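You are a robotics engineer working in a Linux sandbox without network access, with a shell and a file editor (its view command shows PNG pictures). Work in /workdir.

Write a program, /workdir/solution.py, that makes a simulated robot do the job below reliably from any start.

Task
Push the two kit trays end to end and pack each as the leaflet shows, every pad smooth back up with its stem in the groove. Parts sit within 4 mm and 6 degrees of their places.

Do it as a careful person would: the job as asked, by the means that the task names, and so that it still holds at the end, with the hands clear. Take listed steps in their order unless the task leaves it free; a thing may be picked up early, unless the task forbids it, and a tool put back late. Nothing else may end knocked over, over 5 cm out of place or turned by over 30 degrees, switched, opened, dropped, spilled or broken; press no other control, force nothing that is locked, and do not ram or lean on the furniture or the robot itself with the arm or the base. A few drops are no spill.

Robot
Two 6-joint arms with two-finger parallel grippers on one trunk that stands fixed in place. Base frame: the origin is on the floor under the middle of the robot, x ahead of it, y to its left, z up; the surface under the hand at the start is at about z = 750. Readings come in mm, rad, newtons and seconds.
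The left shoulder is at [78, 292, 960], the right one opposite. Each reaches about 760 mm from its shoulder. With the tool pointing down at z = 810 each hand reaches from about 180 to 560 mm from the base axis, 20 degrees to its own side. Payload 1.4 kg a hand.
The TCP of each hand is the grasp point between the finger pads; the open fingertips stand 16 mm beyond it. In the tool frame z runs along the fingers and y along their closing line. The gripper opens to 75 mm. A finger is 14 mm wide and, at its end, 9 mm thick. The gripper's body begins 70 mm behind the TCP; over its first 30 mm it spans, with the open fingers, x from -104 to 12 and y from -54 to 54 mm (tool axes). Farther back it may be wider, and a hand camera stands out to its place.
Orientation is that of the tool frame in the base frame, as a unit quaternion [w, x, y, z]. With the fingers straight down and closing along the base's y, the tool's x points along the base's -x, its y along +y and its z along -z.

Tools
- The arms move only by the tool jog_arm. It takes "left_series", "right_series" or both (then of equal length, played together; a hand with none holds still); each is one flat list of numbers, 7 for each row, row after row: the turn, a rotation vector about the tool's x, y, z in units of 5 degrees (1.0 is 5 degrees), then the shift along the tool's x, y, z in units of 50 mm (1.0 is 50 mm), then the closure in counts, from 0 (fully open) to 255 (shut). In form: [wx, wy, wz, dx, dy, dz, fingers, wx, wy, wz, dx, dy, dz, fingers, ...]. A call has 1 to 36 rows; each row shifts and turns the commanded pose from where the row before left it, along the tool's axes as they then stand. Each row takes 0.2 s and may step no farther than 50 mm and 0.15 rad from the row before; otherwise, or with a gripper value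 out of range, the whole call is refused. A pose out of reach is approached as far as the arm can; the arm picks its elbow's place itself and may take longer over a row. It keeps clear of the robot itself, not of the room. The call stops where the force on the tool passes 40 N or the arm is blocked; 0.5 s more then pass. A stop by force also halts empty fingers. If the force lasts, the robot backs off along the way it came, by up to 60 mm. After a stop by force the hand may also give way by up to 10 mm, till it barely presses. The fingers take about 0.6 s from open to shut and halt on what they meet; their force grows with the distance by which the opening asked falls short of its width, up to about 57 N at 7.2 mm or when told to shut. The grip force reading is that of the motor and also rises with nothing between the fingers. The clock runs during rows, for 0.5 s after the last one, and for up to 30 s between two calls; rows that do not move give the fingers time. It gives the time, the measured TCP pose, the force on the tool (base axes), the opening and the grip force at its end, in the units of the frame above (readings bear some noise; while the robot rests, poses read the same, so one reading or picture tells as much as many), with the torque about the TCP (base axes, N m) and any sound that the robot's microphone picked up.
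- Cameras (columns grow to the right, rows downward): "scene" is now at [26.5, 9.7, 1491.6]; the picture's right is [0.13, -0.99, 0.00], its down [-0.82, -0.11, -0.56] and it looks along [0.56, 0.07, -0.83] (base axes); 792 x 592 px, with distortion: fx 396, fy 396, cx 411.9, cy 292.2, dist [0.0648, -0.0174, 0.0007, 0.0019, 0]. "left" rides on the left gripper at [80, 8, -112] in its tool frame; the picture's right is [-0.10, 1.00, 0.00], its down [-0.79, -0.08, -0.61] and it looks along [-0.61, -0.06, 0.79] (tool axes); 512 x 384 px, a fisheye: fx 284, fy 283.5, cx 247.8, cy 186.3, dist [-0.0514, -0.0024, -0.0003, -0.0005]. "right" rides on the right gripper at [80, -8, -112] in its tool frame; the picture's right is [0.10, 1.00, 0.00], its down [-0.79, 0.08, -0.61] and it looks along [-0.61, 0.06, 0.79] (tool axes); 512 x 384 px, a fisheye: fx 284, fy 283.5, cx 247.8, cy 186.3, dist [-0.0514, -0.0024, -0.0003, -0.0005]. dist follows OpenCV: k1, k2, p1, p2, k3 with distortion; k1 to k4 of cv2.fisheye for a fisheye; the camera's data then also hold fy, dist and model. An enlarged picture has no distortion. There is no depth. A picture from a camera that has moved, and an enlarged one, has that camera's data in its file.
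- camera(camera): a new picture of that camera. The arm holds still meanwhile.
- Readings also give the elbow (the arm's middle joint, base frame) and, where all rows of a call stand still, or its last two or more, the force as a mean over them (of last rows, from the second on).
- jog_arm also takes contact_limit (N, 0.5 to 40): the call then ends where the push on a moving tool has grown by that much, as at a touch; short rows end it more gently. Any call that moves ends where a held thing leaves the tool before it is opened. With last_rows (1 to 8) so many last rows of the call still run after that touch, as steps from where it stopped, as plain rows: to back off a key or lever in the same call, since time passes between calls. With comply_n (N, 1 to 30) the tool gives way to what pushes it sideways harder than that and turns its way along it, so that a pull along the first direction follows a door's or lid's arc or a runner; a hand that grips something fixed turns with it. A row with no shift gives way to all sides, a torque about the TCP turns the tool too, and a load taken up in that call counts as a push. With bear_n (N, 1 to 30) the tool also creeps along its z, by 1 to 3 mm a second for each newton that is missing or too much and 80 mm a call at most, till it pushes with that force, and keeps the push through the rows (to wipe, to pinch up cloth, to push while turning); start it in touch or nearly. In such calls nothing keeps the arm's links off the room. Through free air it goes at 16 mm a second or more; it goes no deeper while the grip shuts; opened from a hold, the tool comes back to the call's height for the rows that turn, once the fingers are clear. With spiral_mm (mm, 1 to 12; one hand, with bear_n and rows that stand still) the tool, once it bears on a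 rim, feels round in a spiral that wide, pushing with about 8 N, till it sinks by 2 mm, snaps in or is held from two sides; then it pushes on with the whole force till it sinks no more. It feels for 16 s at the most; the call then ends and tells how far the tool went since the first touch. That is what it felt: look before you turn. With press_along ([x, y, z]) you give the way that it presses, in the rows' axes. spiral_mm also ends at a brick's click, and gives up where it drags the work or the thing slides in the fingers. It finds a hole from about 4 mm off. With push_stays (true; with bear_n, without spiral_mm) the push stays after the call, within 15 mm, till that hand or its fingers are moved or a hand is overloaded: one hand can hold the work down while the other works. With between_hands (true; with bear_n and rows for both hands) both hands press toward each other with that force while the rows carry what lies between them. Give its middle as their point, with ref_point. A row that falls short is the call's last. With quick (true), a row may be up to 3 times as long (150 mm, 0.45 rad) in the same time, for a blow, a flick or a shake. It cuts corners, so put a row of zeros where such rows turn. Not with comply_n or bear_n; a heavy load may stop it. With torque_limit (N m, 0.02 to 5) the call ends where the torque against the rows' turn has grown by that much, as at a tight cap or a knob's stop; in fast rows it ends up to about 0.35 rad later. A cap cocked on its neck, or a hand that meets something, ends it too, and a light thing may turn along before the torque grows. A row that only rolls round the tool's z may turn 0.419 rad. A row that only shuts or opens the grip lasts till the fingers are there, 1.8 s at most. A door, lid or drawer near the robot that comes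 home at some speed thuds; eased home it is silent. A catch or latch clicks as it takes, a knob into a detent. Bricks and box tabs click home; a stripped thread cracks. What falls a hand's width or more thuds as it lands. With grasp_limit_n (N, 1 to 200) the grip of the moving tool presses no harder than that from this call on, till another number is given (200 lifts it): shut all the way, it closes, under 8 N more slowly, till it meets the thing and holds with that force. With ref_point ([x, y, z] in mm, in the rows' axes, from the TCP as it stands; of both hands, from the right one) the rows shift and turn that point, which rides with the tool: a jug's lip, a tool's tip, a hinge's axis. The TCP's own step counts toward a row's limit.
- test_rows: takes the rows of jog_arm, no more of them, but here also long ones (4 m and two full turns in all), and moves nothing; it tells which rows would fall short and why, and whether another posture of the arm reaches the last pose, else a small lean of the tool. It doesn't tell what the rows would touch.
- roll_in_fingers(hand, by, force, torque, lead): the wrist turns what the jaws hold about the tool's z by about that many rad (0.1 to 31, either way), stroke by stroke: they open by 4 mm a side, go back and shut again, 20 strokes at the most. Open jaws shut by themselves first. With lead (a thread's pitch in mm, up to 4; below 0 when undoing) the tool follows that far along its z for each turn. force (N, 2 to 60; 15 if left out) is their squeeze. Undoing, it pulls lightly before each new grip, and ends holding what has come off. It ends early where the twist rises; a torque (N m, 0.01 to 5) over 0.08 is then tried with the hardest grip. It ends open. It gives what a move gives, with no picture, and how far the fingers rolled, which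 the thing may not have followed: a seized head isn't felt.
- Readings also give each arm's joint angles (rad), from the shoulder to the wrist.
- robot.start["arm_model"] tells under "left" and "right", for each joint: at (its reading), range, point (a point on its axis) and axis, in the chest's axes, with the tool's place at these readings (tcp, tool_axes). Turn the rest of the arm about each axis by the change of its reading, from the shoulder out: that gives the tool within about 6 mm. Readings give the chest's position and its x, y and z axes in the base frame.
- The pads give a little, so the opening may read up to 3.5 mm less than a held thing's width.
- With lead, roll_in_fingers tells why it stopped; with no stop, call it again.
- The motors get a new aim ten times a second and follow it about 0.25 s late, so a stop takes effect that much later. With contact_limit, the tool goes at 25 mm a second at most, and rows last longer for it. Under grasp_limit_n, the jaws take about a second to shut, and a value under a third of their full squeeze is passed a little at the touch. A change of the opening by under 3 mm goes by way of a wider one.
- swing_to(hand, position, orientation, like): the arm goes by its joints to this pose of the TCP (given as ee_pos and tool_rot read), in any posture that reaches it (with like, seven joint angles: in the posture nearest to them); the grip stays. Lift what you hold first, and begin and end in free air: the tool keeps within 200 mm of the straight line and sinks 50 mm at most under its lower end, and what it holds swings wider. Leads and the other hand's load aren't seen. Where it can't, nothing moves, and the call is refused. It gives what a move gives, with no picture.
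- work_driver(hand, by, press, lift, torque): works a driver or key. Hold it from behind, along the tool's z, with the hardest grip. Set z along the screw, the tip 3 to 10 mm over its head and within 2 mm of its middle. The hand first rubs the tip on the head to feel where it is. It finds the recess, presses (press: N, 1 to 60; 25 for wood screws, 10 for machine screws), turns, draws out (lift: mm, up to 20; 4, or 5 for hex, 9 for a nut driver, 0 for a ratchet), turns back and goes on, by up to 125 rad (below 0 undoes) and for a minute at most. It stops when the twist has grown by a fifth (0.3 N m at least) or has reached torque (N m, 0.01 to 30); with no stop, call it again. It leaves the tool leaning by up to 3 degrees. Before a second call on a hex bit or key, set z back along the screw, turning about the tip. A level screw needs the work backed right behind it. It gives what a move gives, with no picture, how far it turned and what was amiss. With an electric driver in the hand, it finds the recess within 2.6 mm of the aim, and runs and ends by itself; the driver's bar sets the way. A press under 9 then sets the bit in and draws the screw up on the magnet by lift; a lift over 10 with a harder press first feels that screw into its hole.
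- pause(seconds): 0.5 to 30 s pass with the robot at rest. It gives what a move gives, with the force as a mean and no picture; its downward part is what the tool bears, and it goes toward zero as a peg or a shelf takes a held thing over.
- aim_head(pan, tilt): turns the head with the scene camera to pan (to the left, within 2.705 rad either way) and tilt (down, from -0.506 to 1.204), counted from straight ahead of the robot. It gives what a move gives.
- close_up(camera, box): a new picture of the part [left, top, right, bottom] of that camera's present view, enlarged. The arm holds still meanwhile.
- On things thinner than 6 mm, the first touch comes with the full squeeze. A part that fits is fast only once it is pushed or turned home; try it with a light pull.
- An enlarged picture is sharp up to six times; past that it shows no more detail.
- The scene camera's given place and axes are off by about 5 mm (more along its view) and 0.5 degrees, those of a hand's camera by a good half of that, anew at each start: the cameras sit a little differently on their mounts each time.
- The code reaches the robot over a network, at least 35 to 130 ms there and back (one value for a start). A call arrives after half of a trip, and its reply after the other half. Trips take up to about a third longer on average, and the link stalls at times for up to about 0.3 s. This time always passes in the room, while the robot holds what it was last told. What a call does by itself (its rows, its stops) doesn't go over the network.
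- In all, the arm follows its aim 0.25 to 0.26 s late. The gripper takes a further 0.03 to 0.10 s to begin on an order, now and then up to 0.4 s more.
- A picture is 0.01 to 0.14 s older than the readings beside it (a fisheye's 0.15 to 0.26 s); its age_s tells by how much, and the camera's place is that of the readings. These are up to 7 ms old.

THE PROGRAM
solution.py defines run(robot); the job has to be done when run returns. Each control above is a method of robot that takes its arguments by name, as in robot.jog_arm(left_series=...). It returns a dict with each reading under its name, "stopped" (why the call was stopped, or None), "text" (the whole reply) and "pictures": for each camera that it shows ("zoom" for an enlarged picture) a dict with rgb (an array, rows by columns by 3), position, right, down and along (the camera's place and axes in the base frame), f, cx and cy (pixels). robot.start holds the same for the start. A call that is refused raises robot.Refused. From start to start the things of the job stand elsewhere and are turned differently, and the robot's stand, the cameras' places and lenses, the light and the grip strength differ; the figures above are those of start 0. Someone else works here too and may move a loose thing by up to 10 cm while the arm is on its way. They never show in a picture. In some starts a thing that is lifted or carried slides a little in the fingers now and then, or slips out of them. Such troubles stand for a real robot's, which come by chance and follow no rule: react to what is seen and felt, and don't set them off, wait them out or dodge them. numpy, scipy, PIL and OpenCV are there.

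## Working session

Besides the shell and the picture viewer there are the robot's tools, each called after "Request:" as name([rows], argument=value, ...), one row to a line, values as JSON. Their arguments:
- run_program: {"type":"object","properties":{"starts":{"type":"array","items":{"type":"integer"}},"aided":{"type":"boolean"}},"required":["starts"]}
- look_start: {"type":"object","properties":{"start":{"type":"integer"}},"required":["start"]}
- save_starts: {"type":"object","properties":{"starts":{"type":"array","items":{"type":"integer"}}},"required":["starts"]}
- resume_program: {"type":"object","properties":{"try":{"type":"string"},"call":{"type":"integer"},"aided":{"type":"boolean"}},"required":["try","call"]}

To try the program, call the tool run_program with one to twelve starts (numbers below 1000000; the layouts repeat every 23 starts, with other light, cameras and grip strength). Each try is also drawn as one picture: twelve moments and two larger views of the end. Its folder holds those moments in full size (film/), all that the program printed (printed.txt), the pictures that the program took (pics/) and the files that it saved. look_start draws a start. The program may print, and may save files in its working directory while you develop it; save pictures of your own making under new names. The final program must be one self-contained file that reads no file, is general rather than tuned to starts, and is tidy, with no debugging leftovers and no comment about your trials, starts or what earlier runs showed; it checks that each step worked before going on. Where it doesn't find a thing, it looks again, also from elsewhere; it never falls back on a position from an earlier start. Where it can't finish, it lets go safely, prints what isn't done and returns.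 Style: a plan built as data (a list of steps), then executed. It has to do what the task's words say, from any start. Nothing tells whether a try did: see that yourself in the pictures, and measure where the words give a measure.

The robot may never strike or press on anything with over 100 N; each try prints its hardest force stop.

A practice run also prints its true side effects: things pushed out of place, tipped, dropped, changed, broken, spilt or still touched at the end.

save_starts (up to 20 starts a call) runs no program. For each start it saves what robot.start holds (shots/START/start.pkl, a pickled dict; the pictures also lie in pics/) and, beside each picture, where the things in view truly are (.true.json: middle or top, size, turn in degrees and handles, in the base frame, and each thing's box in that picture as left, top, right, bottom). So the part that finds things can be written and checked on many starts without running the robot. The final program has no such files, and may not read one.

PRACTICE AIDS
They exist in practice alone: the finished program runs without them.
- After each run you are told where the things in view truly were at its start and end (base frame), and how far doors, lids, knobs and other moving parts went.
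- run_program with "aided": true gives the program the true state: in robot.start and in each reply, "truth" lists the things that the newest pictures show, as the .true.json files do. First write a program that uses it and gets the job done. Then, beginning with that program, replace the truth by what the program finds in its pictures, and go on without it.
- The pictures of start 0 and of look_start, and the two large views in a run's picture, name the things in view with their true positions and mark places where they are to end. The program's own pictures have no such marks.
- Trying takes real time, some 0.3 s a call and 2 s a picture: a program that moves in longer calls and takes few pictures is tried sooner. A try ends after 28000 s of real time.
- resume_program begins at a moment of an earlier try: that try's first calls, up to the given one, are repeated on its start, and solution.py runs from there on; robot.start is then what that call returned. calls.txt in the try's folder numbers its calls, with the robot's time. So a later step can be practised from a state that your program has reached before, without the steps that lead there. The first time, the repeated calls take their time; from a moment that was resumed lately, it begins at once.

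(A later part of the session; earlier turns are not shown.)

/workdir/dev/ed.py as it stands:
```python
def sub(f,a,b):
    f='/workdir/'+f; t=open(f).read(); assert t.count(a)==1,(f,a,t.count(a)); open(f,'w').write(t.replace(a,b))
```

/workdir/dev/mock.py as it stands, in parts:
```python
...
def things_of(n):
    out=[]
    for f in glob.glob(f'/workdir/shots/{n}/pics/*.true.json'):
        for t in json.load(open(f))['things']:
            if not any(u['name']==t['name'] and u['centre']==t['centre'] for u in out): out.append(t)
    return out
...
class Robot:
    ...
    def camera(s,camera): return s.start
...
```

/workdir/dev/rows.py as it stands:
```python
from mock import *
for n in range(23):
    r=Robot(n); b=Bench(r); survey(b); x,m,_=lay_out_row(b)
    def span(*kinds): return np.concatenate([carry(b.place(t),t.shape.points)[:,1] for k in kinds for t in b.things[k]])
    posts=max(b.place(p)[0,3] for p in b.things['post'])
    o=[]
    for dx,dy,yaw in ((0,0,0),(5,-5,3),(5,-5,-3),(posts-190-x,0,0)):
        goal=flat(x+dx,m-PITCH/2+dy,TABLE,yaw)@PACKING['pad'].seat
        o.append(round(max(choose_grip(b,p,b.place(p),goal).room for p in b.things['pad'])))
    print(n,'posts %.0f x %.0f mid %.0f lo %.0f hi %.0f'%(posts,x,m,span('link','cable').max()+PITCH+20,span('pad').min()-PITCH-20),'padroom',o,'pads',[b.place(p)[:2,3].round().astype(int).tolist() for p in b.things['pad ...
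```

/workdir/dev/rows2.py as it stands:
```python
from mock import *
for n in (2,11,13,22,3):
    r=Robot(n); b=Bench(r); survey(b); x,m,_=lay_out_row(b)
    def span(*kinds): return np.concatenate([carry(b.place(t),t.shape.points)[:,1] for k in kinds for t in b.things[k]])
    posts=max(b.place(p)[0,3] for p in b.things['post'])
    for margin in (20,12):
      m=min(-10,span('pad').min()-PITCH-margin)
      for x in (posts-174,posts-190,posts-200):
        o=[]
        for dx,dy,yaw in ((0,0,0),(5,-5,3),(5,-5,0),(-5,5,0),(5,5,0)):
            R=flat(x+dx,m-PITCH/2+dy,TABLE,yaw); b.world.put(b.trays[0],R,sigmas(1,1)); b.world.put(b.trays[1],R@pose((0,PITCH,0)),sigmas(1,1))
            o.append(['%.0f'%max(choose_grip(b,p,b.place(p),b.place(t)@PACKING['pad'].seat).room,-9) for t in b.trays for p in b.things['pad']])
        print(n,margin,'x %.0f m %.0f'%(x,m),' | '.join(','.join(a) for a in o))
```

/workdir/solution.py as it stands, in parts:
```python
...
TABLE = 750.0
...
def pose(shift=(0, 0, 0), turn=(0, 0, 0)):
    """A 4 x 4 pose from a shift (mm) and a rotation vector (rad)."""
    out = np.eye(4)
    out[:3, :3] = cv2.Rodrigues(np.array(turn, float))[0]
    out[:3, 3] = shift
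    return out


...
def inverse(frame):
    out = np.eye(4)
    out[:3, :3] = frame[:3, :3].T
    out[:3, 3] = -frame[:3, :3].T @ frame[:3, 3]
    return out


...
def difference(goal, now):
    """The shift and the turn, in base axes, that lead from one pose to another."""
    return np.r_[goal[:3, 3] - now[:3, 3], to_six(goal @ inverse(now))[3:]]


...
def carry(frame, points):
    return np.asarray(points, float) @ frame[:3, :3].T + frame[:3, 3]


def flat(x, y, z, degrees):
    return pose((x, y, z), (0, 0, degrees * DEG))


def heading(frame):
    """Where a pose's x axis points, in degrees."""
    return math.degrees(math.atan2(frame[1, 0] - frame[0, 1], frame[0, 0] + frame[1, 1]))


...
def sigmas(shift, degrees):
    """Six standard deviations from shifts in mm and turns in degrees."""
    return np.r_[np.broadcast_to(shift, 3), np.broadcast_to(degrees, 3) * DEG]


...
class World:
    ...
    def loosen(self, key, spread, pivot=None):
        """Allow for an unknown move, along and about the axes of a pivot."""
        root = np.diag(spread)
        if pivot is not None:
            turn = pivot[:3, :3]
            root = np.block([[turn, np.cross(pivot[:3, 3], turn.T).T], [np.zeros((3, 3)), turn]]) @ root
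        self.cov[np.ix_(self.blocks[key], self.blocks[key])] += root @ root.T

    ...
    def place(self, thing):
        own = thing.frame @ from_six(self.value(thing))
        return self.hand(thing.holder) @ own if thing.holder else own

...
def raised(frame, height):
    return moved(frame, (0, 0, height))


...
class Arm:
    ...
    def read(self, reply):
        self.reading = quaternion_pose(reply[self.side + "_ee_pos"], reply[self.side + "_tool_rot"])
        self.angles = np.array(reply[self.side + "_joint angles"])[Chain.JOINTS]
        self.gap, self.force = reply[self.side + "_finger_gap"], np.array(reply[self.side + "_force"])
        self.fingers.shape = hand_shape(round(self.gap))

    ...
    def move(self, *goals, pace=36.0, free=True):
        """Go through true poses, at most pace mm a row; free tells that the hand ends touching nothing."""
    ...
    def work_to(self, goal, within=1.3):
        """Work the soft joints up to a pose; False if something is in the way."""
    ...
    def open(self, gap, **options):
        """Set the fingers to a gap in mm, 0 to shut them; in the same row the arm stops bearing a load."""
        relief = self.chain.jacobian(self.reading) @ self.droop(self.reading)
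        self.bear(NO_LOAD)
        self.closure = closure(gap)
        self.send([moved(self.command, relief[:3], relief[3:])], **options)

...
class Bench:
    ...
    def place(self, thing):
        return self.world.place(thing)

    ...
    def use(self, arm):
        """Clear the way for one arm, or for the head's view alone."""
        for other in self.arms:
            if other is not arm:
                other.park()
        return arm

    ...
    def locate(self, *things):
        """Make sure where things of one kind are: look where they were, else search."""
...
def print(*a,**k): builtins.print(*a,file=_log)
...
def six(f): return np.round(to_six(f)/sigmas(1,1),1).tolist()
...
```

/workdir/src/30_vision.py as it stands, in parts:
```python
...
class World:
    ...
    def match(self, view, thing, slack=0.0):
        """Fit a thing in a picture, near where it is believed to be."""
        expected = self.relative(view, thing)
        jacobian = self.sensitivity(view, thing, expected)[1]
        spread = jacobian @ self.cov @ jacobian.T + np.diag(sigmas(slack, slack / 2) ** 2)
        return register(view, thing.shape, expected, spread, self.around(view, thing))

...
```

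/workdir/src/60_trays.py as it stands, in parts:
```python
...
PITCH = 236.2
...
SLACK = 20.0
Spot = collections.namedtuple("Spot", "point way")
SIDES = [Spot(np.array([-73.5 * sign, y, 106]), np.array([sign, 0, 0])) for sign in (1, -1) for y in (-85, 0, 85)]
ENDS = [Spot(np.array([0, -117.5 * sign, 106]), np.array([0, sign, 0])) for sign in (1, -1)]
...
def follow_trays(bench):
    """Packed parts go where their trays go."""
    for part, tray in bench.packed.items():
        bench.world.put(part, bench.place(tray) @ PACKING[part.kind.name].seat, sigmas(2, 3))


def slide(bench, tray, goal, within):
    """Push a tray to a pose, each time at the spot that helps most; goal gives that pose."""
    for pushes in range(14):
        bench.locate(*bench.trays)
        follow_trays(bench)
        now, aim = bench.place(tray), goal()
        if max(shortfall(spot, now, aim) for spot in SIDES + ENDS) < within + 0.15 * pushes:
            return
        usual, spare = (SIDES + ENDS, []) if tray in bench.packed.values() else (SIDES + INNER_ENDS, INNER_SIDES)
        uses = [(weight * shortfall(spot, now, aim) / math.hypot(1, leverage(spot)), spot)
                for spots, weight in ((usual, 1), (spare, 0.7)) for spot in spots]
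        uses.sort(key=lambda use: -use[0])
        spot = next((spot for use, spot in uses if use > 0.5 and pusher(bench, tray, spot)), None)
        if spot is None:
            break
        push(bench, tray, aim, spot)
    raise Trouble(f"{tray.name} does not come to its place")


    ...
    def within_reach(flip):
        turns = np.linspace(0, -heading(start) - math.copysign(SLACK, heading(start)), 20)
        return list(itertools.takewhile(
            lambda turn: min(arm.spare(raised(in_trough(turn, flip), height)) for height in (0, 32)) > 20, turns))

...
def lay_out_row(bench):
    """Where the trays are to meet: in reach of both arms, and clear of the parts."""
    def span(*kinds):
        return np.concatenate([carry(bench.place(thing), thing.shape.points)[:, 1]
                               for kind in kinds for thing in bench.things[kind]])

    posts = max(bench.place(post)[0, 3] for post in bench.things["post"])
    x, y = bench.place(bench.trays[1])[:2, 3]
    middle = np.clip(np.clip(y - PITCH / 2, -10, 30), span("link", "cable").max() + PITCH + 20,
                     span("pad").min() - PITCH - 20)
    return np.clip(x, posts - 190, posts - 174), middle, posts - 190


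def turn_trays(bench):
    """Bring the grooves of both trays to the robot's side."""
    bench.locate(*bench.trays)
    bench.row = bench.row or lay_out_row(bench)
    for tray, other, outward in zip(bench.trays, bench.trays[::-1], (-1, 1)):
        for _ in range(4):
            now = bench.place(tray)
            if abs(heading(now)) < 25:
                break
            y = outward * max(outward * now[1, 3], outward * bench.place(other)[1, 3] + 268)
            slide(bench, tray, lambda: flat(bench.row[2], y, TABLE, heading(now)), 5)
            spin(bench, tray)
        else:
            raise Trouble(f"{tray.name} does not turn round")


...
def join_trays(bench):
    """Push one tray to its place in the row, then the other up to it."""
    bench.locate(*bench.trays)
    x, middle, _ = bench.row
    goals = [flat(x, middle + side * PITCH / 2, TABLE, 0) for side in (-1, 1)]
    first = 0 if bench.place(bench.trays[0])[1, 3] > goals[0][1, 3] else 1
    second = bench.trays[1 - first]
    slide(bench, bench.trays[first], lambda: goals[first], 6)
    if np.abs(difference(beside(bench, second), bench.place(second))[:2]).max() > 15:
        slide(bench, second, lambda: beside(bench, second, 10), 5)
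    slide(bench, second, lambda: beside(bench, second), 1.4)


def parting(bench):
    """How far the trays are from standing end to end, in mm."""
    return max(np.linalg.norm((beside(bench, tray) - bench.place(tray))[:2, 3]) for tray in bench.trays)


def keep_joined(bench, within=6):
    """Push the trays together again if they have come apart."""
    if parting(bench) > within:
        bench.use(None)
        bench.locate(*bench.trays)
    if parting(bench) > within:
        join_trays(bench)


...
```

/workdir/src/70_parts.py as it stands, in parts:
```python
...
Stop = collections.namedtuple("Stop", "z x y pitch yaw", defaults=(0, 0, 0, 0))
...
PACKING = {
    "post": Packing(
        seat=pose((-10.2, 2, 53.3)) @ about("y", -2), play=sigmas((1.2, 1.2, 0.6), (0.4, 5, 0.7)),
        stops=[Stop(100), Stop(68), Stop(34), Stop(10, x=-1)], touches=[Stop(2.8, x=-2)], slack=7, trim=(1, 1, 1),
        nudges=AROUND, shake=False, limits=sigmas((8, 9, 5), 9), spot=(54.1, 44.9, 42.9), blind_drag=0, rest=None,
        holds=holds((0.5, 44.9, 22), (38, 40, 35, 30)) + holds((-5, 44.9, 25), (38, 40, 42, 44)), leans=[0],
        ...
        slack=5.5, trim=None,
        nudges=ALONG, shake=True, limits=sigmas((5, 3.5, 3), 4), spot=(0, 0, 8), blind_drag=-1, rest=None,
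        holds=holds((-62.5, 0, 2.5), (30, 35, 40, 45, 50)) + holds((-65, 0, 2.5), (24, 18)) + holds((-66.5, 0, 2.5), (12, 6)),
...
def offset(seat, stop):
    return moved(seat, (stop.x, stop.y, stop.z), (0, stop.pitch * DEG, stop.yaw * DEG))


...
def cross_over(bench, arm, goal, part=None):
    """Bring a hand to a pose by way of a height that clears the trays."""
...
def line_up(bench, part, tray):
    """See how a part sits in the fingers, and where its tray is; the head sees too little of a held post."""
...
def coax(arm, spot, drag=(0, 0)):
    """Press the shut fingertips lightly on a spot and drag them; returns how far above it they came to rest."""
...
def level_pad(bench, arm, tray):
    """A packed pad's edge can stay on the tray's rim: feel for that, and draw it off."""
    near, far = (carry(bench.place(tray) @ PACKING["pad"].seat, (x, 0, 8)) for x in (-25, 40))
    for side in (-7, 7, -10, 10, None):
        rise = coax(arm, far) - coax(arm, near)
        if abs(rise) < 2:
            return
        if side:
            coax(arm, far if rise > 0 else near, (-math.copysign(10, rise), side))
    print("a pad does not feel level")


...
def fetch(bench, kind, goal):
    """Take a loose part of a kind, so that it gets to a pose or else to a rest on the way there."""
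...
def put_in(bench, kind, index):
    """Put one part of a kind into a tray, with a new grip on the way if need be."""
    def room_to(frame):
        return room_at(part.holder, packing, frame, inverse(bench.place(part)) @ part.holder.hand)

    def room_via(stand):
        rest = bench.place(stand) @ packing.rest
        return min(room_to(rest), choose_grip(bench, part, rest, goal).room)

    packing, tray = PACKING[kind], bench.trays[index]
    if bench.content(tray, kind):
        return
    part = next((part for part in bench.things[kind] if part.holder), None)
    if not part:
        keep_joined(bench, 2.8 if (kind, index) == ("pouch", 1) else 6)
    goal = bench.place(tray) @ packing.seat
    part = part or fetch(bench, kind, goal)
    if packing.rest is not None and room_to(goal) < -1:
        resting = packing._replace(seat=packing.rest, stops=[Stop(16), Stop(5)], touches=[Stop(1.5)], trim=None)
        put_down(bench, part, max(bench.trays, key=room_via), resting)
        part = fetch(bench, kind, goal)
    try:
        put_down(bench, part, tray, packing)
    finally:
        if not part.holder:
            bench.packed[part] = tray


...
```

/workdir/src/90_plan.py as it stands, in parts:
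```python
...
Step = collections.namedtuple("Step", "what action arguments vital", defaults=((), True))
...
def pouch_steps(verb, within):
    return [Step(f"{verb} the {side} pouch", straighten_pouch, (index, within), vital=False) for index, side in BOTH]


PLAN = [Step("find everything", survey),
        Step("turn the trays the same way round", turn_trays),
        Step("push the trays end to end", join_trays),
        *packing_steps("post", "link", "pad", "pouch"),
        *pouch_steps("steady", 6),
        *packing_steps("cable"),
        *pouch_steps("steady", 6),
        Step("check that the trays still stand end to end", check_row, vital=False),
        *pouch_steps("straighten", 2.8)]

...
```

```bash
cd /workdir/dev; python - <<'EOF'
from ed import sub
T='src/60_trays.py'; P='src/70_parts.py'
sub(T,'''def slide(bench, tray, goal, within):
    """Push a tray to a pose, each time at the spot that helps most; goal gives that pose."""
    for pushes in range(14):
        bench.locate(*bench.trays)
        follow_trays(bench)
''','''def locate_trays(bench):
    """See afresh where the trays are, as any touch can shift them."""
    for tray in bench.trays:
        bench.world.loosen(tray, sigmas((2.5, 2.5, 0), (0, 0, 0.7)))
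    bench.locate(*bench.trays)
    follow_trays(bench)


def slide(bench, tray, goal, within):
    """Push a tray to a pose, each time at the spot that helps most; goal gives that pose."""
    for pushes in range(14):
        locate_trays(bench)
''')
sub(T,'''    """Where the trays are to meet: in reach of both arms, and clear of the parts."""''',
'''    """Where the trays are to meet: in reach of both arms, and clear of the parts.

    A row that lies far to the right is slanted, for the left arm to get the pad there."""''')
sub(T,'''                     span("pad").min() - PITCH - 20)
    return np.clip(x, posts - 190, posts - 174), middle, posts - 190
''','''                     span("pad").min() - PITCH - 17)
    slant = np.clip((middle + 10) / 8, -4, 0)
    return Row(flat(np.clip(x, posts - 190, posts - 174 + 4 * slant), middle, TABLE, slant), posts - 190)
''')
sub(T,'''Spot = collections.namedtuple("Spot", "point way")
''','''Row = collections.namedtuple("Row", "joint turning_x")
Spot = collections.namedtuple("Spot", "point way")
''')
sub(T,'flat(bench.row[2], y,','flat(bench.row.turning_x, y,')
sub(T,'''    x, middle, _ = bench.row
    goals = [flat(x, middle + side * PITCH / 2, TABLE, 0) for side in (-1, 1)]
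''','''    goals = [bench.row.joint @ pose((0, side * PITCH / 2, 0)) for side in (-1, 1)]
''')
s=open('/workdir/'+T).read(); i=s.index('def keep_joined')
open('/workdir/'+T,'w').write(s[:i]+'''def keep_joined(bench, within):
    """Push the trays together again if they have come apart by so many mm."""
    bench.use(None)
    locate_trays(bench)
    if parting(bench) > within:
        join_trays(bench)
''')
sub(P,'keep_joined(bench, 2.8 if (kind, index) == ("pouch", 1) else 6)','keep_joined(bench, 2.6 if (kind, index) == ("pouch", 1) else 7)')
sub(P,'''        rise = coax(arm, far) - coax(arm, near)
        if abs(rise) < 2:
''','''        heights = coax(arm, far), coax(arm, near)
        rise = heights[0] - heights[1]
        if abs(rise) < 2 and max(heights) < 2:
''')
sub(P,'limits=sigmas((5, 3.5, 3), 4), spot=(0, 0, 8), blind_drag=-1','limits=sigmas((7, 5, 4), 6), spot=(0, 0, 8), blind_drag=0')
sub('src/90_plan.py','''        Step("check that the trays still stand end to end", check_row, vital=False),
        *pouch_steps("straighten", 2.8)]''','''        Step("check that the trays still stand end to end", keep_joined, (2.6,), vital=False),
        *pouch_steps("straighten", 2.8),
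        Step("check the trays once more", keep_joined, (3.6,), vital=False),
        *pouch_steps("check", 4.5)]''')
EOF
grep -n "check_row\|\.row" *.py | cut -c1-120 | head; sed -i 's/x,m,_=lay_out_row(b)/x,m=lay_out_row(b).joint[:2,3]/' rows.py rows2.py; python mock.py 2 11 13 | cut -c1-400
cat > x_link.py <<'EOF'
def link_exp(bench):
    tray=bench.trays[0]; packing=PACKING['link']; seat=packing.seat; r=_rb[0]
    part=fetch(bench,'link',bench.place(tray)@seat); arm=part.holder
    def over(stop): return bench.place(tray) @ offset(seat, stop) @ inverse(bench.place(part)) @ arm.hand
    def true():
        r.camera(camera='scene'); c=carry(bench.place(part),(0,0,8)); tp=bench.place(tray)
        near=lambda name,p:min([t for t in r.truth if name in t['name']],key=lambda t:np.linalg.norm(np.subtract(t['centre'],p)))
        t,k=near('link',c),near('kit tray',tp[:3,3]+(0,0,50)); f=flat(*k['centre'][:2],750,heading(tp))
        return '%s e%d'%((carry(inverse(f),t['centre'])-(44.7,-40.5,82)).round(1).tolist(),np.ptp(t['foot_top_z']))
    def bel(): return six(inverse(bench.place(tray)@seat)@bench.place(part))
    cross_over(bench, arm, arm.within_reach(raised(over(Stop(34)), 25)), part); line_up(bench,part,tray)
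    rng=np.random.default_rng(int(bench.place(tray)[0,3]*10))
    for X in rng.permutation([-3.5,-2.7,-2,-1.3,-.6,0.6,1.3,2,2.7,3.5,0]):
        Y=rng.choice([-3.5,-1.5])
        arm.work_to(over(Stop(37,x=X,y=Y)),2); bench.world.loosen(tray,sigmas((1.5,1.5,0),(0,0,.4))); line_up(bench,part,tray)
        arm.work_to(over(Stop(31,x=X,y=Y)),0.8); a,b=true(),bel()
        arm.move(over(Stop(17,x=X,y=Y)),pace=5,free=False); h=np.round(difference(arm.hand,over(Stop(17,x=X,y=Y)))[:3],1).tolist(); c=true(); line_up(bench,part,tray)
        print('EXP X',X,'pre',a,'bel',b[:2],b[5],'| post',c,'hand',h,'bel',bel()[:4])
        arm.move(raised(arm.hand,20),pace=10,free=False)
    arm.move(over(Stop(40)))
PLAN[3:]=[PLAN[4],Step('exp',link_exp)]
def withdraw(b): pass
ZOOM=False
EOF
cd ..; dev/go.sh 99 "" "RETRY=True; $(cat dev/x_link.py | sed '1s/^/\n/')"; python -c "import ast;ast.parse(open('solution.py').read())"; tail -30 solution.py | head -8
```

```text
debug.py:48:    if FIX and not _B[0].row and a:
mock.py:18:    def __init__(s,n): s.start=pickle.load(open(f'/workdir/shots/{n}/start.pkl','rb')); s.T=things_of(n); s.r
mock.py:23:    r=self.robot; r.rows+=len(commands)+1; r.calls+=1
mock.py:61:    print(n,'calls',r.calls,'rows',r.rows,' '.join(LOG),flush=True); return b
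2 calls 295 rows 2377 p p p p p p p post:l27/38 post:r17/38 link:r16/4 link:r23/12 link:r28/12 pad:l13/6 pad:l18/45 pouch:r20/20 pouch:r12/20 skip skip cable:r24/20 cable:l29/20 cable:r72/20 skip skip skip skip skip skip
11 calls 282 rows 2320 p p p p p p p post:l27/38 post:r17/38 link:r13/12 link:r26/12 pad:l21/12 pad:l17/45 pouch:r16/20 pouch:r14/15 skip skip cable:r24/20 cable:l29/20 cable:r66/20 skip skip skip skip skip skip
13 calls 289 rows 2337 p p p p p p post:l23/38 post:r31/38 link:r13/8 link:l13/24 link:r34/12 pad:l73/30 pad:l23/50 pouch:r11/20 pouch:r16/20 skip skip cable:r24/35 cable:l29/20 cable:r26/20 skip skip skip skip skip skip
2162 lines
    if _rb[0].truth: _rb[0].camera(camera='scene')
    p=carry(inverse(b.place(t)),spot); k='pad' if p[2]>101 else 'post' if 30<p[1]<60 else 'link' if p[1]<0 else 'cable'
    print(f' COAX {k} {arm.side[0]} X{p[0]:.0f} drag {drag[0]:.0f},{drag[1]:.0f} h {h:.1f}',_tr(b,k,t)); return h


STOP=99
RETRY=True; 
def link_exp(bench):
```

Request:
run_program(starts=[51,53,57,55,48,60], aided=true)

```text
start 51: the program ran to its end; ended at 269 s after 290 calls; force stops 0; side effects: kit link2 is still touched; picture: runs/080_start51/film.png
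truly, at the start (base frame, mm): kit post middle [518.0, 49.0, 804.0], turned 0.0 degrees; kit link arm middle [287.0, -462.0, 764.0], turned -93.0 degrees; kit charging pad middle [333.0, 330.0, 788.0], turned -97.0 degrees; kit screw pouch middle [491.0, -481.0, 771.0], turned -95.0 degrees; kit cable bundle middle [384.0, -471.0, 764.0], turned -97.0 degrees; kit tray middle [324.0, -230.0, 801.0], turned -82.0 degrees; kit post middle [518.0, -196.0, 804.0], turned 0.0 degrees; kit link arm middle [335.0, -466.0, 764.0], turned -96.0 degrees; kit charging pad middle [477.0, 306.0, 788.0], turned -102.0 degrees; kit screw pouch middle [541.0, -485.0, 771.0], turned -95.0 degrees; kit cable bundle middle [440.0, -476.0, 764.0], turned -94.0 degrees; kit tray middle [338.0, 80.0, 801.0], turned -90.0 degrees; post rest middle [508.0, -75.0, 775.0], turned -90.0 degrees; leaflet middle [669.0, -59.0, 1017.0], turned -89.0 degrees; pad rest middle [406.0, 318.0, 767.0], turned -100.0 degrees; small parts board middle [406.0, -473.0, 759.0], turned -95.0 degrees
truly, at the end (base frame, mm): kit post middle [518.0, 49.0, 804.0], turned 0.0 degrees; kit link arm middle [287.0, -462.0, 764.0], turned -93.0 degrees; kit charging pad middle [333.0, 330.0, 788.0], turned -97.0 degrees; kit screw pouch middle [491.0, -481.0, 771.0], turned -95.0 degrees; kit cable bundle middle [384.0, -471.0, 764.0], turned -97.0 degrees; kit tray middle [331.0, -130.0, 801.0], turned -92.0 degrees; kit post middle [327.0, -130.0, 805.0], turned -2.0 degrees; kit link arm middle [375.0, -177.0, 872.0], turned -92.0 degrees; kit charging pad middle [477.0, 306.0, 788.0], turned -102.0 degrees; kit screw pouch middle [541.0, -485.0, 771.0], turned -95.0 degrees; kit cable bundle middle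 [440.0, -476.0, 764.0], turned -94.0 degrees; kit tray middle [337.0, 105.0, 801.0], turned -91.0 degrees; post rest middle [508.0, -75.0, 775.0], turned -90.0 degrees; leaflet middle [669.0, -59.0, 1017.0], turned -89.0 degrees; small parts board middle [406.0, -473.0, 759.0], turned -95.0 degrees; pad rest middle [406.0, 318.0, 767.0], turned -100.0 degrees
== end call 290 t 268 real 595

start 53: the program ran to its end; ended at 294 s after 309 calls; force stops 0; side effects: kit link2 is still touched; picture: runs/080_start53/film.png
truly, at the start (base frame, mm): kit post middle [518.0, 49.0, 804.0], turned 0.0 degrees; kit link arm middle [272.0, -480.0, 764.0], turned -92.0 degrees; kit charging pad middle [347.0, 339.0, 788.0], turned -101.0 degrees; kit screw pouch middle [477.0, -494.0, 771.0], turned -94.0 degrees; kit cable bundle middle [370.0, -487.0, 764.0], turned -96.0 degrees; kit tray middle [360.0, -229.0, 801.0], turned -91.0 degrees; kit post middle [518.0, -196.0, 804.0], turned 0.0 degrees; kit link arm middle [320.0, -483.0, 764.0], turned -95.0 degrees; kit charging pad middle [488.0, 305.0, 788.0], turned -106.0 degrees; kit screw pouch middle [526.0, -498.0, 771.0], turned -94.0 degrees; kit cable bundle middle [420.0, -513.0, 764.0], turned 74.0 degrees; kit tray middle [338.0, 80.0, 801.0], turned -90.0 degrees; post rest middle [508.0, -75.0, 775.0], turned -90.0 degrees; leaflet middle [662.0, -77.0, 1017.0], turned -90.0 degrees; small parts board middle [392.0, -489.0, 759.0], turned -94.0 degrees; pad rest middle [418.0, 322.0, 767.0], turned -104.0 degrees
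truly, at the end (base frame, mm): kit post middle [518.0, 49.0, 804.0], turned 0.0 degrees; kit link arm middle [272.0, -480.0, 764.0], turned -92.0 degrees; kit charging pad middle [347.0, 339.0, 788.0], turned -101.0 degrees; kit screw pouch middle [477.0, -494.0, 771.0], turned -94.0 degrees; kit cable bundle middle [370.0, -487.0, 764.0], turned -96.0 degrees; kit tray middle [333.0, -129.0, 801.0], turned -92.0 degrees; kit post middle [330.0, -126.0, 805.0], turned -2.0 degrees; kit link arm middle [377.0, -168.0, 872.0], turned -91.0 degrees; kit charging pad middle [488.0, 305.0, 788.0], turned -106.0 degrees; kit screw pouch middle [526.0, -498.0, 771.0], turned -94.0 degrees; kit cable bundle middle [420.0, -513.0, 764.0], turned 74.0 degrees; kit tray middle [340.0, 106.0, 801.0], turned -91.0 degrees; post rest middle [508.0, -75.0, 775.0], turned -90.0 degrees; leaflet middle [662.0, -77.0, 1017.0], turned -90.0 degrees; small parts board middle [392.0, -489.0, 759.0], turned -94.0 degrees; pad rest middle [418.0, 322.0, 767.0], turned -104.0 degrees
VISION missed 1 post head
== end call 309 t 294 real 661

start 57: the program ran to its end; ended at 312 s after 321 calls; force stops 0; side effects: kit link2 is still touched; picture: runs/080_start57/film.png
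truly, at the start (base frame, mm): kit post middle [568.0, -1.0, 804.0], turned 0.0 degrees; kit link arm middle [328.0, -499.0, 764.0], turned -97.0 degrees; kit charging pad middle [363.0, 253.0, 788.0], turned -88.0 degrees; kit screw pouch middle [531.0, -532.0, 771.0], turned -99.0 degrees; kit cable bundle middle [425.0, -515.0, 764.0], turned -101.0 degrees; kit tray middle [393.0, -259.0, 801.0], turned -91.0 degrees; kit post middle [568.0, -246.0, 804.0], turned 0.0 degrees; kit link arm middle [376.0, -506.0, 764.0], turned -100.0 degrees; kit charging pad middle [508.0, 252.0, 788.0], turned -93.0 degrees; kit screw pouch middle [580.0, -540.0, 771.0], turned -99.0 degrees; kit cable bundle middle [480.0, -524.0, 764.0], turned -98.0 degrees; kit tray middle [388.0, 30.0, 801.0], turned -90.0 degrees; small parts board middle [447.0, -518.0, 759.0], turned -99.0 degrees; pad rest middle [436.0, 253.0, 767.0], turned -91.0 degrees; post rest middle [558.0, -125.0, 775.0], turned -90.0 degrees
truly, at the end (base frame, mm): kit post middle [568.0, -1.0, 804.0], turned 0.0 degrees; kit link arm middle [328.0, -499.0, 764.0], turned -97.0 degrees; kit charging pad middle [363.0, 253.0, 788.0], turned -88.0 degrees; kit screw pouch middle [531.0, -532.0, 771.0], turned -99.0 degrees; kit cable bundle middle [425.0, -515.0, 764.0], turned -101.0 degrees; kit tray middle [358.0, -160.0, 801.0], turned -95.0 degrees; kit post middle [354.0, -157.0, 805.0], turned -5.0 degrees; kit link arm middle [402.0, -206.0, 871.0], turned -95.0 degrees; kit charging pad middle [508.0, 252.0, 788.0], turned -93.0 degrees; kit screw pouch middle [580.0, -540.0, 771.0], turned -99.0 degrees; kit cable bundle middle [480.0, -524.0, 764.0], turned -98.0 degrees; kit tray middle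 [380.0, 75.0, 801.0], turned -95.0 degrees; post rest middle [558.0, -125.0, 775.0], turned -90.0 degrees; leaflet middle [715.0, -120.0, 1017.0], turned -90.0 degrees; small parts board middle [447.0, -518.0, 759.0], turned -99.0 degrees
== end call 321 t 312 real 676

start 55: the program ran to its end; ended at 355 s after 335 calls; force stops 0; side effects: kit link2 is still touched; picture: runs/080_start55/film.png
truly, at the start (base frame, mm): kit post middle [568.0, 199.0, 804.0], turned 0.0 degrees; kit link arm middle [319.0, -352.0, 764.0], turned -84.0 degrees; kit charging pad middle [379.0, 477.0, 788.0], turned -82.0 degrees; kit screw pouch middle [524.0, -338.0, 771.0], turned -86.0 degrees; kit cable bundle middle [417.0, -345.0, 764.0], turned -88.0 degrees; kit tray middle [371.0, -44.0, 801.0], turned -105.0 degrees; kit post middle [568.0, -46.0, 804.0], turned 0.0 degrees; kit link arm middle [367.0, -348.0, 764.0], turned -87.0 degrees; kit charging pad middle [524.0, 490.0, 788.0], turned -87.0 degrees; kit screw pouch middle [574.0, -335.0, 771.0], turned -86.0 degrees; kit cable bundle middle [473.0, -342.0, 764.0], turned -85.0 degrees; kit tray middle [388.0, 230.0, 801.0], turned -90.0 degrees; small parts board middle [439.0, -344.0, 759.0], turned -86.0 degrees; post rest middle [558.0, 75.0, 775.0], turned -90.0 degrees; leaflet middle [715.0, 80.0, 1017.0], turned -90.0 degrees; pad rest middle [452.0, 483.0, 767.0], turned -85.0 degrees
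truly, at the end (base frame, mm): kit post middle [568.0, 199.0, 804.0], turned 0.0 degrees; kit link arm middle [319.0, -352.0, 764.0], turned -84.0 degrees; kit charging pad middle [379.0, 477.0, 788.0], turned -82.0 degrees; kit screw pouch middle [524.0, -338.0, 771.0], turned -86.0 degrees; kit cable bundle middle [417.0, -345.0, 764.0], turned -88.0 degrees; kit tray middle [418.0, -85.0, 801.0], turned -87.0 degrees; kit post middle [416.0, -82.0, 805.0], turned 2.0 degrees; kit link arm middle [467.0, -121.0, 868.0], turned -87.0 degrees; kit charging pad middle [524.0, 490.0, 788.0], turned -87.0 degrees; kit screw pouch middle [574.0, -335.0, 771.0], turned -86.0 degrees; kit cable bundle middle [473.0, -342.0, 764.0], turned -85.0 degrees; kit tray middle [385.0, 154.0, 801.0], turned -87.0 degrees; post rest middle [558.0, 75.0, 775.0], turned -90.0 degrees; small parts board middle [439.0, -344.0, 759.0], turned -86.0 degrees; leaflet middle [715.0, 80.0, 1017.0], turned -90.0 degrees; pad rest middle [452.0, 483.0, 767.0], turned -85.0 degrees
== end call 335 t 355 real 719

start 48: the program ran to its end; ended at 304 s after 311 calls; force stops 0; side effects: kit link2 is still touched; picture: runs/080_start48/film.png
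truly, at the start (base frame, mm): kit post middle [568.0, -1.0, 804.0], turned 0.0 degrees; kit link arm middle [319.0, -545.0, 764.0], turned -87.0 degrees; kit charging pad middle [375.0, 267.0, 788.0], turned -65.0 degrees; kit screw pouch middle [524.0, -542.0, 771.0], turned -89.0 degrees; kit cable bundle middle [417.0, -544.0, 764.0], turned -91.0 degrees; kit tray middle [385.0, -310.0, 801.0], turned -79.0 degrees; kit post middle [568.0, -246.0, 804.0], turned 0.0 degrees; kit link arm middle [367.0, -544.0, 764.0], turned -90.0 degrees; kit charging pad middle [509.0, 322.0, 788.0], turned -70.0 degrees; kit screw pouch middle [574.0, -542.0, 771.0], turned -89.0 degrees; kit cable bundle middle [473.0, -543.0, 764.0], turned -88.0 degrees; kit tray middle [387.0, 4.0, 801.0], turned -86.0 degrees; pad rest middle [442.0, 295.0, 767.0], turned -68.0 degrees; post rest middle [558.0, -125.0, 775.0], turned -90.0 degrees; leaflet middle [715.0, -120.0, 1017.0], turned -90.0 degrees; small parts board middle [439.0, -544.0, 759.0], turned -89.0 degrees
truly, at the end (base frame, mm): kit post middle [568.0, -1.0, 804.0], turned 0.0 degrees; kit charging pad middle [375.0, 267.0, 788.0], turned -65.0 degrees; kit screw pouch middle [524.0, -542.0, 771.0], turned -89.0 degrees; kit cable bundle middle [417.0, -544.0, 764.0], turned -91.0 degrees; kit tray middle [372.0, -153.0, 801.0], turned -92.0 degrees; kit post middle [369.0, -150.0, 805.0], turned -2.0 degrees; kit link arm middle [415.0, -195.0, 873.0], turned -92.0 degrees; kit charging pad middle [509.0, 322.0, 788.0], turned -70.0 degrees; kit screw pouch middle [574.0, -542.0, 771.0], turned -89.0 degrees; kit cable bundle middle [473.0, -543.0, 764.0], turned -88.0 degrees; kit tray middle [383.0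, 82.0, 801.0], turned -92.0 degrees; post rest middle [558.0, -125.0, 775.0], turned -90.0 degrees; leaflet middle [715.0, -120.0, 1017.0], turned -90.0 degrees; small parts board middle [439.0, -544.0, 759.0], turned -89.0 degrees; pad rest middle [442.0, 295.0, 767.0], turned -68.0 degrees
== end call 311 t 304 real 644

start 60: the program ran to its end; ended at 374 s after 354 calls; force stops 0; side effects: kit link2 is still touched; picture: runs/080_start60/film.png
truly, at the start (base frame, mm): kit post middle [568.0, 99.0, 804.0], turned 0.0 degrees; kit link arm middle [341.0, -391.0, 764.0], turned -90.0 degrees; kit charging pad middle [367.0, 382.0, 788.0], turned -79.0 degrees; kit screw pouch middle [546.0, -399.0, 771.0], turned -92.0 degrees; kit cable bundle middle [439.0, -395.0, 764.0], turned -94.0 degrees; kit tray middle [397.0, -136.0, 801.0], turned -80.0 degrees; kit post middle [568.0, -146.0, 804.0], turned 0.0 degrees; kit link arm middle [389.0, -393.0, 764.0], turned -93.0 degrees; kit charging pad middle [511.0, 402.0, 788.0], turned -84.0 degrees; kit screw pouch middle [596.0, -401.0, 771.0], turned -92.0 degrees; kit cable bundle middle [495.0, -397.0, 764.0], turned -91.0 degrees; kit tray middle [401.0, 154.0, 801.0], turned 90.0 degrees; post rest middle [558.0, -25.0, 775.0], turned -90.0 degrees; small parts board middle [461.0, -396.0, 759.0], turned -92.0 degrees; leaflet middle [718.0, -10.0, 1017.0], turned -91.0 degrees; pad rest middle [439.0, 392.0, 767.0], turned -82.0 degrees
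truly, at the end (base frame, mm): kit post middle [568.0, 99.0, 804.0], turned 0.0 degrees; kit link arm middle [341.0, -391.0, 764.0], turned -90.0 degrees; kit charging pad middle [367.0, 382.0, 788.0], turned -79.0 degrees; kit screw pouch middle [546.0, -399.0, 771.0], turned -92.0 degrees; kit cable bundle middle [439.0, -395.0, 764.0], turned -94.0 degrees; kit tray middle [384.0, -86.0, 801.0], turned -89.0 degrees; kit post middle [382.0, -86.0, 805.0], turned 1.0 degrees; kit link arm middle [426.0, -131.0, 869.0], turned -90.0 degrees; kit charging pad middle [511.0, 402.0, 788.0], turned -84.0 degrees; kit screw pouch middle [596.0, -401.0, 771.0], turned -92.0 degrees; kit cable bundle middle [495.0, -397.0, 764.0], turned -91.0 degrees; kit tray middle [386.0, 152.0, 801.0], turned -90.0 degrees; post rest middle [558.0, -25.0, 775.0], turned -90.0 degrees; small parts board middle [461.0, -396.0, 759.0], turned -92.0 degrees; leaflet middle [718.0, -10.0, 1017.0], turned -91.0 degrees; pad rest middle [439.0, 392.0, 767.0], turned -82.0 degrees
== end call 354 t 374 real 751
```

```bash
cd /workdir; cat > dev/le.py <<'EOF'
import glob,re,sys,ast
R=[]
for d in sorted(glob.glob('/workdir/runs/%s_start*'%sys.argv[1])):
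    for l in open(d+'/log.txt'):
        if l.startswith('EXP'):
            m=re.match(r'EXP X (\S+) pre (\[.*?\]) e(\d+) bel (\[.*?\]) (\S+) \| post (\[.*?\]) e(\d+) hand (\[.*?\]) bel (\[.*?\])',l); g=[ast.literal_eval(x) for x in m.groups()]
            R.append((g[1][0]+g[5][0],d[-2:],g))
for k,s,g in sorted(R,key=lambda r:r[0]):
    print(s,'aim%5.1f'%g[0],'bel%5.1f'%g[3][0],'true%5.1f%5.1f'%tuple(g[1][:2]),'>%5.1f%5.1f%3.0f e%d'%(*g[5],g[6]),'hz%5.1f'%g[7][2],'bz%5.1f r%5.1f'%(g[8][2],g[8][3]))
EOF
python dev/le.py 080
```

```text
51 aim -3.5 bel -4.0 true -5.2 -7.1 > -5.2 -7.1 27 e17 hz  9.9 bz 27.7 r -0.1
51 aim -2.7 bel -2.6 true -3.3 -5.1 > -4.3 -5.1 27 e17 hz  9.9 bz 28.4 r  0.6
60 aim -3.5 bel -3.2 true -3.3 -4.1 > -3.3 -4.1 27 e18 hz  9.3 bz 28.2 r -1.4
60 aim -2.7 bel -2.9 true -3.3 -1.1 > -3.3 -1.1 27 e18 hz  9.6 bz 28.2 r -1.1
51 aim -1.3 bel -1.9 true -3.2 -6.1 > -3.2 -6.1 27 e18 hz  9.5 bz 27.5 r -0.3
60 aim -2.0 bel -2.7 true -3.4 -0.2 > -2.4 -0.1 28 e16 hz 10.6 bz 28.7 r -0.3
53 aim -3.5 bel -3.0 true -3.0  0.2 > -2.0  1.3 28 e16 hz 10.2 bz 28.0 r -0.0
51 aim -2.0 bel -1.4 true -2.2 -7.1 > -2.2 -7.1 18 e17 hz  1.5 bz 18.2 r -0.0
53 aim -2.0 bel -2.0 true -1.9  0.3 > -1.9  0.3 27 e17 hz  8.7 bz 27.4 r -0.8
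48 aim -2.0 bel -1.8 true -1.4 -3.3 > -1.4 -3.3 27 e18 hz  9.2 bz 27.9 r -0.5
57 aim -3.5 bel -3.5 true -1.9 -0.9 > -0.9 -0.8 16 e17 hz -0.8 bz 16.0 r  0.3
48 aim -3.5 bel -3.0 true -1.7  0.6 > -0.7  0.6 28 e18 hz  9.5 bz 28.4 r  0.2
51 aim -0.6 bel -0.6 true -1.2 -7.0 > -1.2 -8.0 19 e18 hz  1.6 bz 18.7 r -0.6
53 aim -1.3 bel -1.7 true -1.0  1.3 > -1.0  1.3 27 e18 hz  9.4 bz 27.3 r -0.9
57 aim -2.7 bel -2.5 true -1.9 -0.9 >  0.1 -0.8 17 e17 hz  0.4 bz 17.4 r  0.2
57 aim -2.0 bel -2.5 true -0.9 -0.8 > -0.8 -1.8 15 e17 hz -0.8 bz 15.9 r  0.2
60 aim -0.6 bel -1.0 true -1.3 -4.1 > -0.3 -4.1 17 e17 hz  0.1 bz 17.6 r -0.5
48 aim -2.7 bel -2.2 true -0.7  0.6 > -0.7  0.6 27 e17 hz  9.9 bz 28.1 r -0.2
60 aim -1.3 bel -1.1 true -1.2 -2.0 > -0.2 -2.0 18 e17 hz  1.7 bz 19.4 r  0.6
60 aim  0.6 bel  0.4 true -1.2 -2.0 > -0.2 -2.0 20 e19 hz  3.9 bz 21.4 r -0.4
53 aim -2.7 bel -2.0 true -0.9 -0.6 >  0.1 -0.6 21 e18 hz  3.1 bz 21.0 r  0.4
55 aim -3.5 bel -4.2 true -0.8  0.2 >  0.2  0.2 27 e18 hz  9.0 bz 28.4 r  1.3
60 aim  0.0 bel  0.4 true -0.3 -1.1 > -0.3 -1.1 15 e17 hz -0.6 bz 16.6 r -0.6
51 aim  0.0 bel -0.0 true -0.2 -6.0 > -0.2 -5.0 17 e17 hz -0.3 bz 17.7 r -0.2
51 aim  1.3 bel  1.0 true -0.2 -6.0 > -0.2 -6.0 18 e17 hz  0.3 bz 17.7 r -0.1
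48 aim -0.6 bel -0.3 true  0.5 -2.2 > -0.5 -2.3 16 e18 hz -0.9 bz 16.4 r  0.3
53 aim -0.6 bel -0.5 true  0.1 -1.6 >  0.0  0.4 17 e17 hz -0.4 bz 16.7 r  0.0
57 aim -1.3 bel -1.1 true  0.2 -1.7 >  0.2 -1.7 16 e18 hz -0.2 bz 16.2 r  0.1
51 aim  0.6 bel  1.3 true -0.2 -5.0 >  0.8 -4.0 27 e17 hz  9.2 bz 27.6 r -0.0
48 aim -1.3 bel -0.8 true  0.4  0.7 >  0.3  1.7 16 e17 hz -1.2 bz 16.2 r  0.7
53 aim  0.0 bel  0.4 true  1.1  0.4 >  0.1 -0.6 15 e18 hz -2.2 bz 15.2 r  0.1
53 aim  0.6 bel -0.1 true  0.1 -1.6 >  1.1 -1.6 17 e17 hz  0.1 bz 17.3 r  0.2
57 aim -0.6 bel -1.0 true  1.2 -1.6 >  0.1 -0.7 14 e16 hz -2.2 bz 14.6 r  0.0
60 aim  1.3 bel  0.7 true -0.3 -4.1 >  1.7 -3.1 17 e17 hz  0.3 bz 17.4 r -0.2
60 aim  2.7 bel  2.4 true  0.8  0.0 >  0.8  0.0 16 e17 hz  0.1 bz 17.3 r  1.1
55 aim -2.0 bel -2.3 true  1.1 -1.8 >  1.1 -0.8 17 e19 hz  0.5 bz 18.4 r  0.8
55 aim -2.7 bel -2.2 true  1.2  0.2 >  1.1 -0.8 17 e17 hz -0.6 bz 17.1 r -1.1
55 aim -1.3 bel -1.1 true  1.2  2.1 >  1.2  2.1 16 e16 hz -0.6 bz 16.7 r -0.2
51 aim  2.0 bel  2.5 true  1.8 -4.0 >  0.8 -5.0 17 e17 hz  0.3 bz 17.3 r  0.3
51 aim  2.7 bel  2.4 true  1.8 -6.0 >  1.8 -5.0 27 e18 hz  9.5 bz 27.7 r -0.7
60 aim  2.0 bel  2.0 true  1.8 -4.0 >  1.8 -5.0 19 e18 hz  1.8 bz 19.2 r -0.8
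48 aim  1.3 bel  1.0 true  1.6 -2.2 >  2.6 -2.1 27 e17 hz  9.8 bz 28.3 r -0.0
53 aim  1.3 bel  1.5 true  2.1 -0.5 >  2.1 -0.5 17 e18 hz  0.0 bz 17.5 r  0.6
57 aim  0.0 bel  0.2 true  2.3 -2.5 >  2.3 -2.5 27 e18 hz 11.1 bz 28.3 r -0.2
48 aim  0.0 bel  0.7 true  2.5 -2.1 >  2.5 -2.1 28 e17 hz 10.0 bz 28.6 r  0.0
55 aim -0.6 bel -0.4 true  3.2  2.1 >  2.2  1.1 17 e17 hz -0.6 bz 17.8 r  0.9
53 aim  2.0 bel  2.3 true  3.0  1.5 >  3.0  1.5 27 e19 hz  8.6 bz 26.9 r -1.4
57 aim  1.3 bel  1.3 true  3.0  0.6 >  3.0  0.6 25 e21 hz  8.9 bz 26.6 r -2.2
53 aim  2.7 bel  2.8 true  3.1 -0.5 >  3.1 -0.5 27 e17 hz  9.3 bz 27.6 r -0.5
55 aim  0.6 bel  0.1 true  2.1  0.1 >  4.2  1.1 27 e17 hz  9.1 bz 28.3 r -0.6
55 aim  0.0 bel -0.2 true  3.2  0.1 >  3.2  0.1 21 e19 hz  4.8 bz 23.0 r -0.2
60 aim  3.5 bel  3.4 true  2.7 -1.1 >  3.7 -1.1 27 e19 hz  9.5 bz 27.9 r -1.3
51 aim  3.5 bel  3.5 true  1.8 -7.1 >  4.8 -6.0 27 e17 hz  9.5 bz 27.7 r -0.1
48 aim  0.6 bel  1.3 true  3.4 -0.1 >  3.4 -0.1 27 e17 hz  9.9 bz 28.0 r -0.3
48 aim  3.5 bel  3.6 true  3.4  0.9 >  3.4  0.9 27 e18 hz 10.1 bz 28.0 r -0.9
57 aim  0.6 bel  0.3 true  2.1 -1.6 >  5.0 -0.3 27 e18 hz 10.6 bz 28.1 r -0.1
57 aim  2.0 bel  2.3 true  3.3 -2.4 >  4.3 -2.4 28 e17 hz 10.5 bz 28.5 r  0.4
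48 aim  2.0 bel  2.6 true  3.5 -0.1 >  4.4 -0.0 28 e17 hz 10.4 bz 28.6 r -0.2
55 aim  1.3 bel  0.8 true  4.2  0.1 >  4.2  1.1 27 e21 hz  9.7 bz 28.7 r  0.0
48 aim  2.7 bel  2.9 true  4.5 -1.0 >  4.5 -1.0 27 e17 hz  9.9 bz 28.1 r -0.3
53 aim  3.5 bel  4.3 true  4.2 -1.4 >  5.2 -1.4 27 e17 hz 10.1 bz 27.8 r -0.3
55 aim  2.0 bel  1.5 true  4.2  1.1 >  5.2  1.1 27 e18 hz  8.3 bz 27.9 r -1.0
57 aim  3.5 bel  3.9 true  4.2 -1.3 >  5.2 -1.3 27 e18 hz 10.1 bz 27.7 r -1.0
55 aim  2.7 bel  2.5 true  5.2  2.1 >  6.3  3.0 27 e18 hz  8.7 bz 27.8 r  1.5
55 aim  3.5 bel  2.8 true  6.2  0.0 >  6.2  0.0 26 e22 hz  8.2 bz 26.3 r -2.1
57 aim  2.7 bel  3.4 true  6.2 -2.2 >  6.2 -2.2 27 e18 hz 10.4 bz 28.6 r  0.2
```

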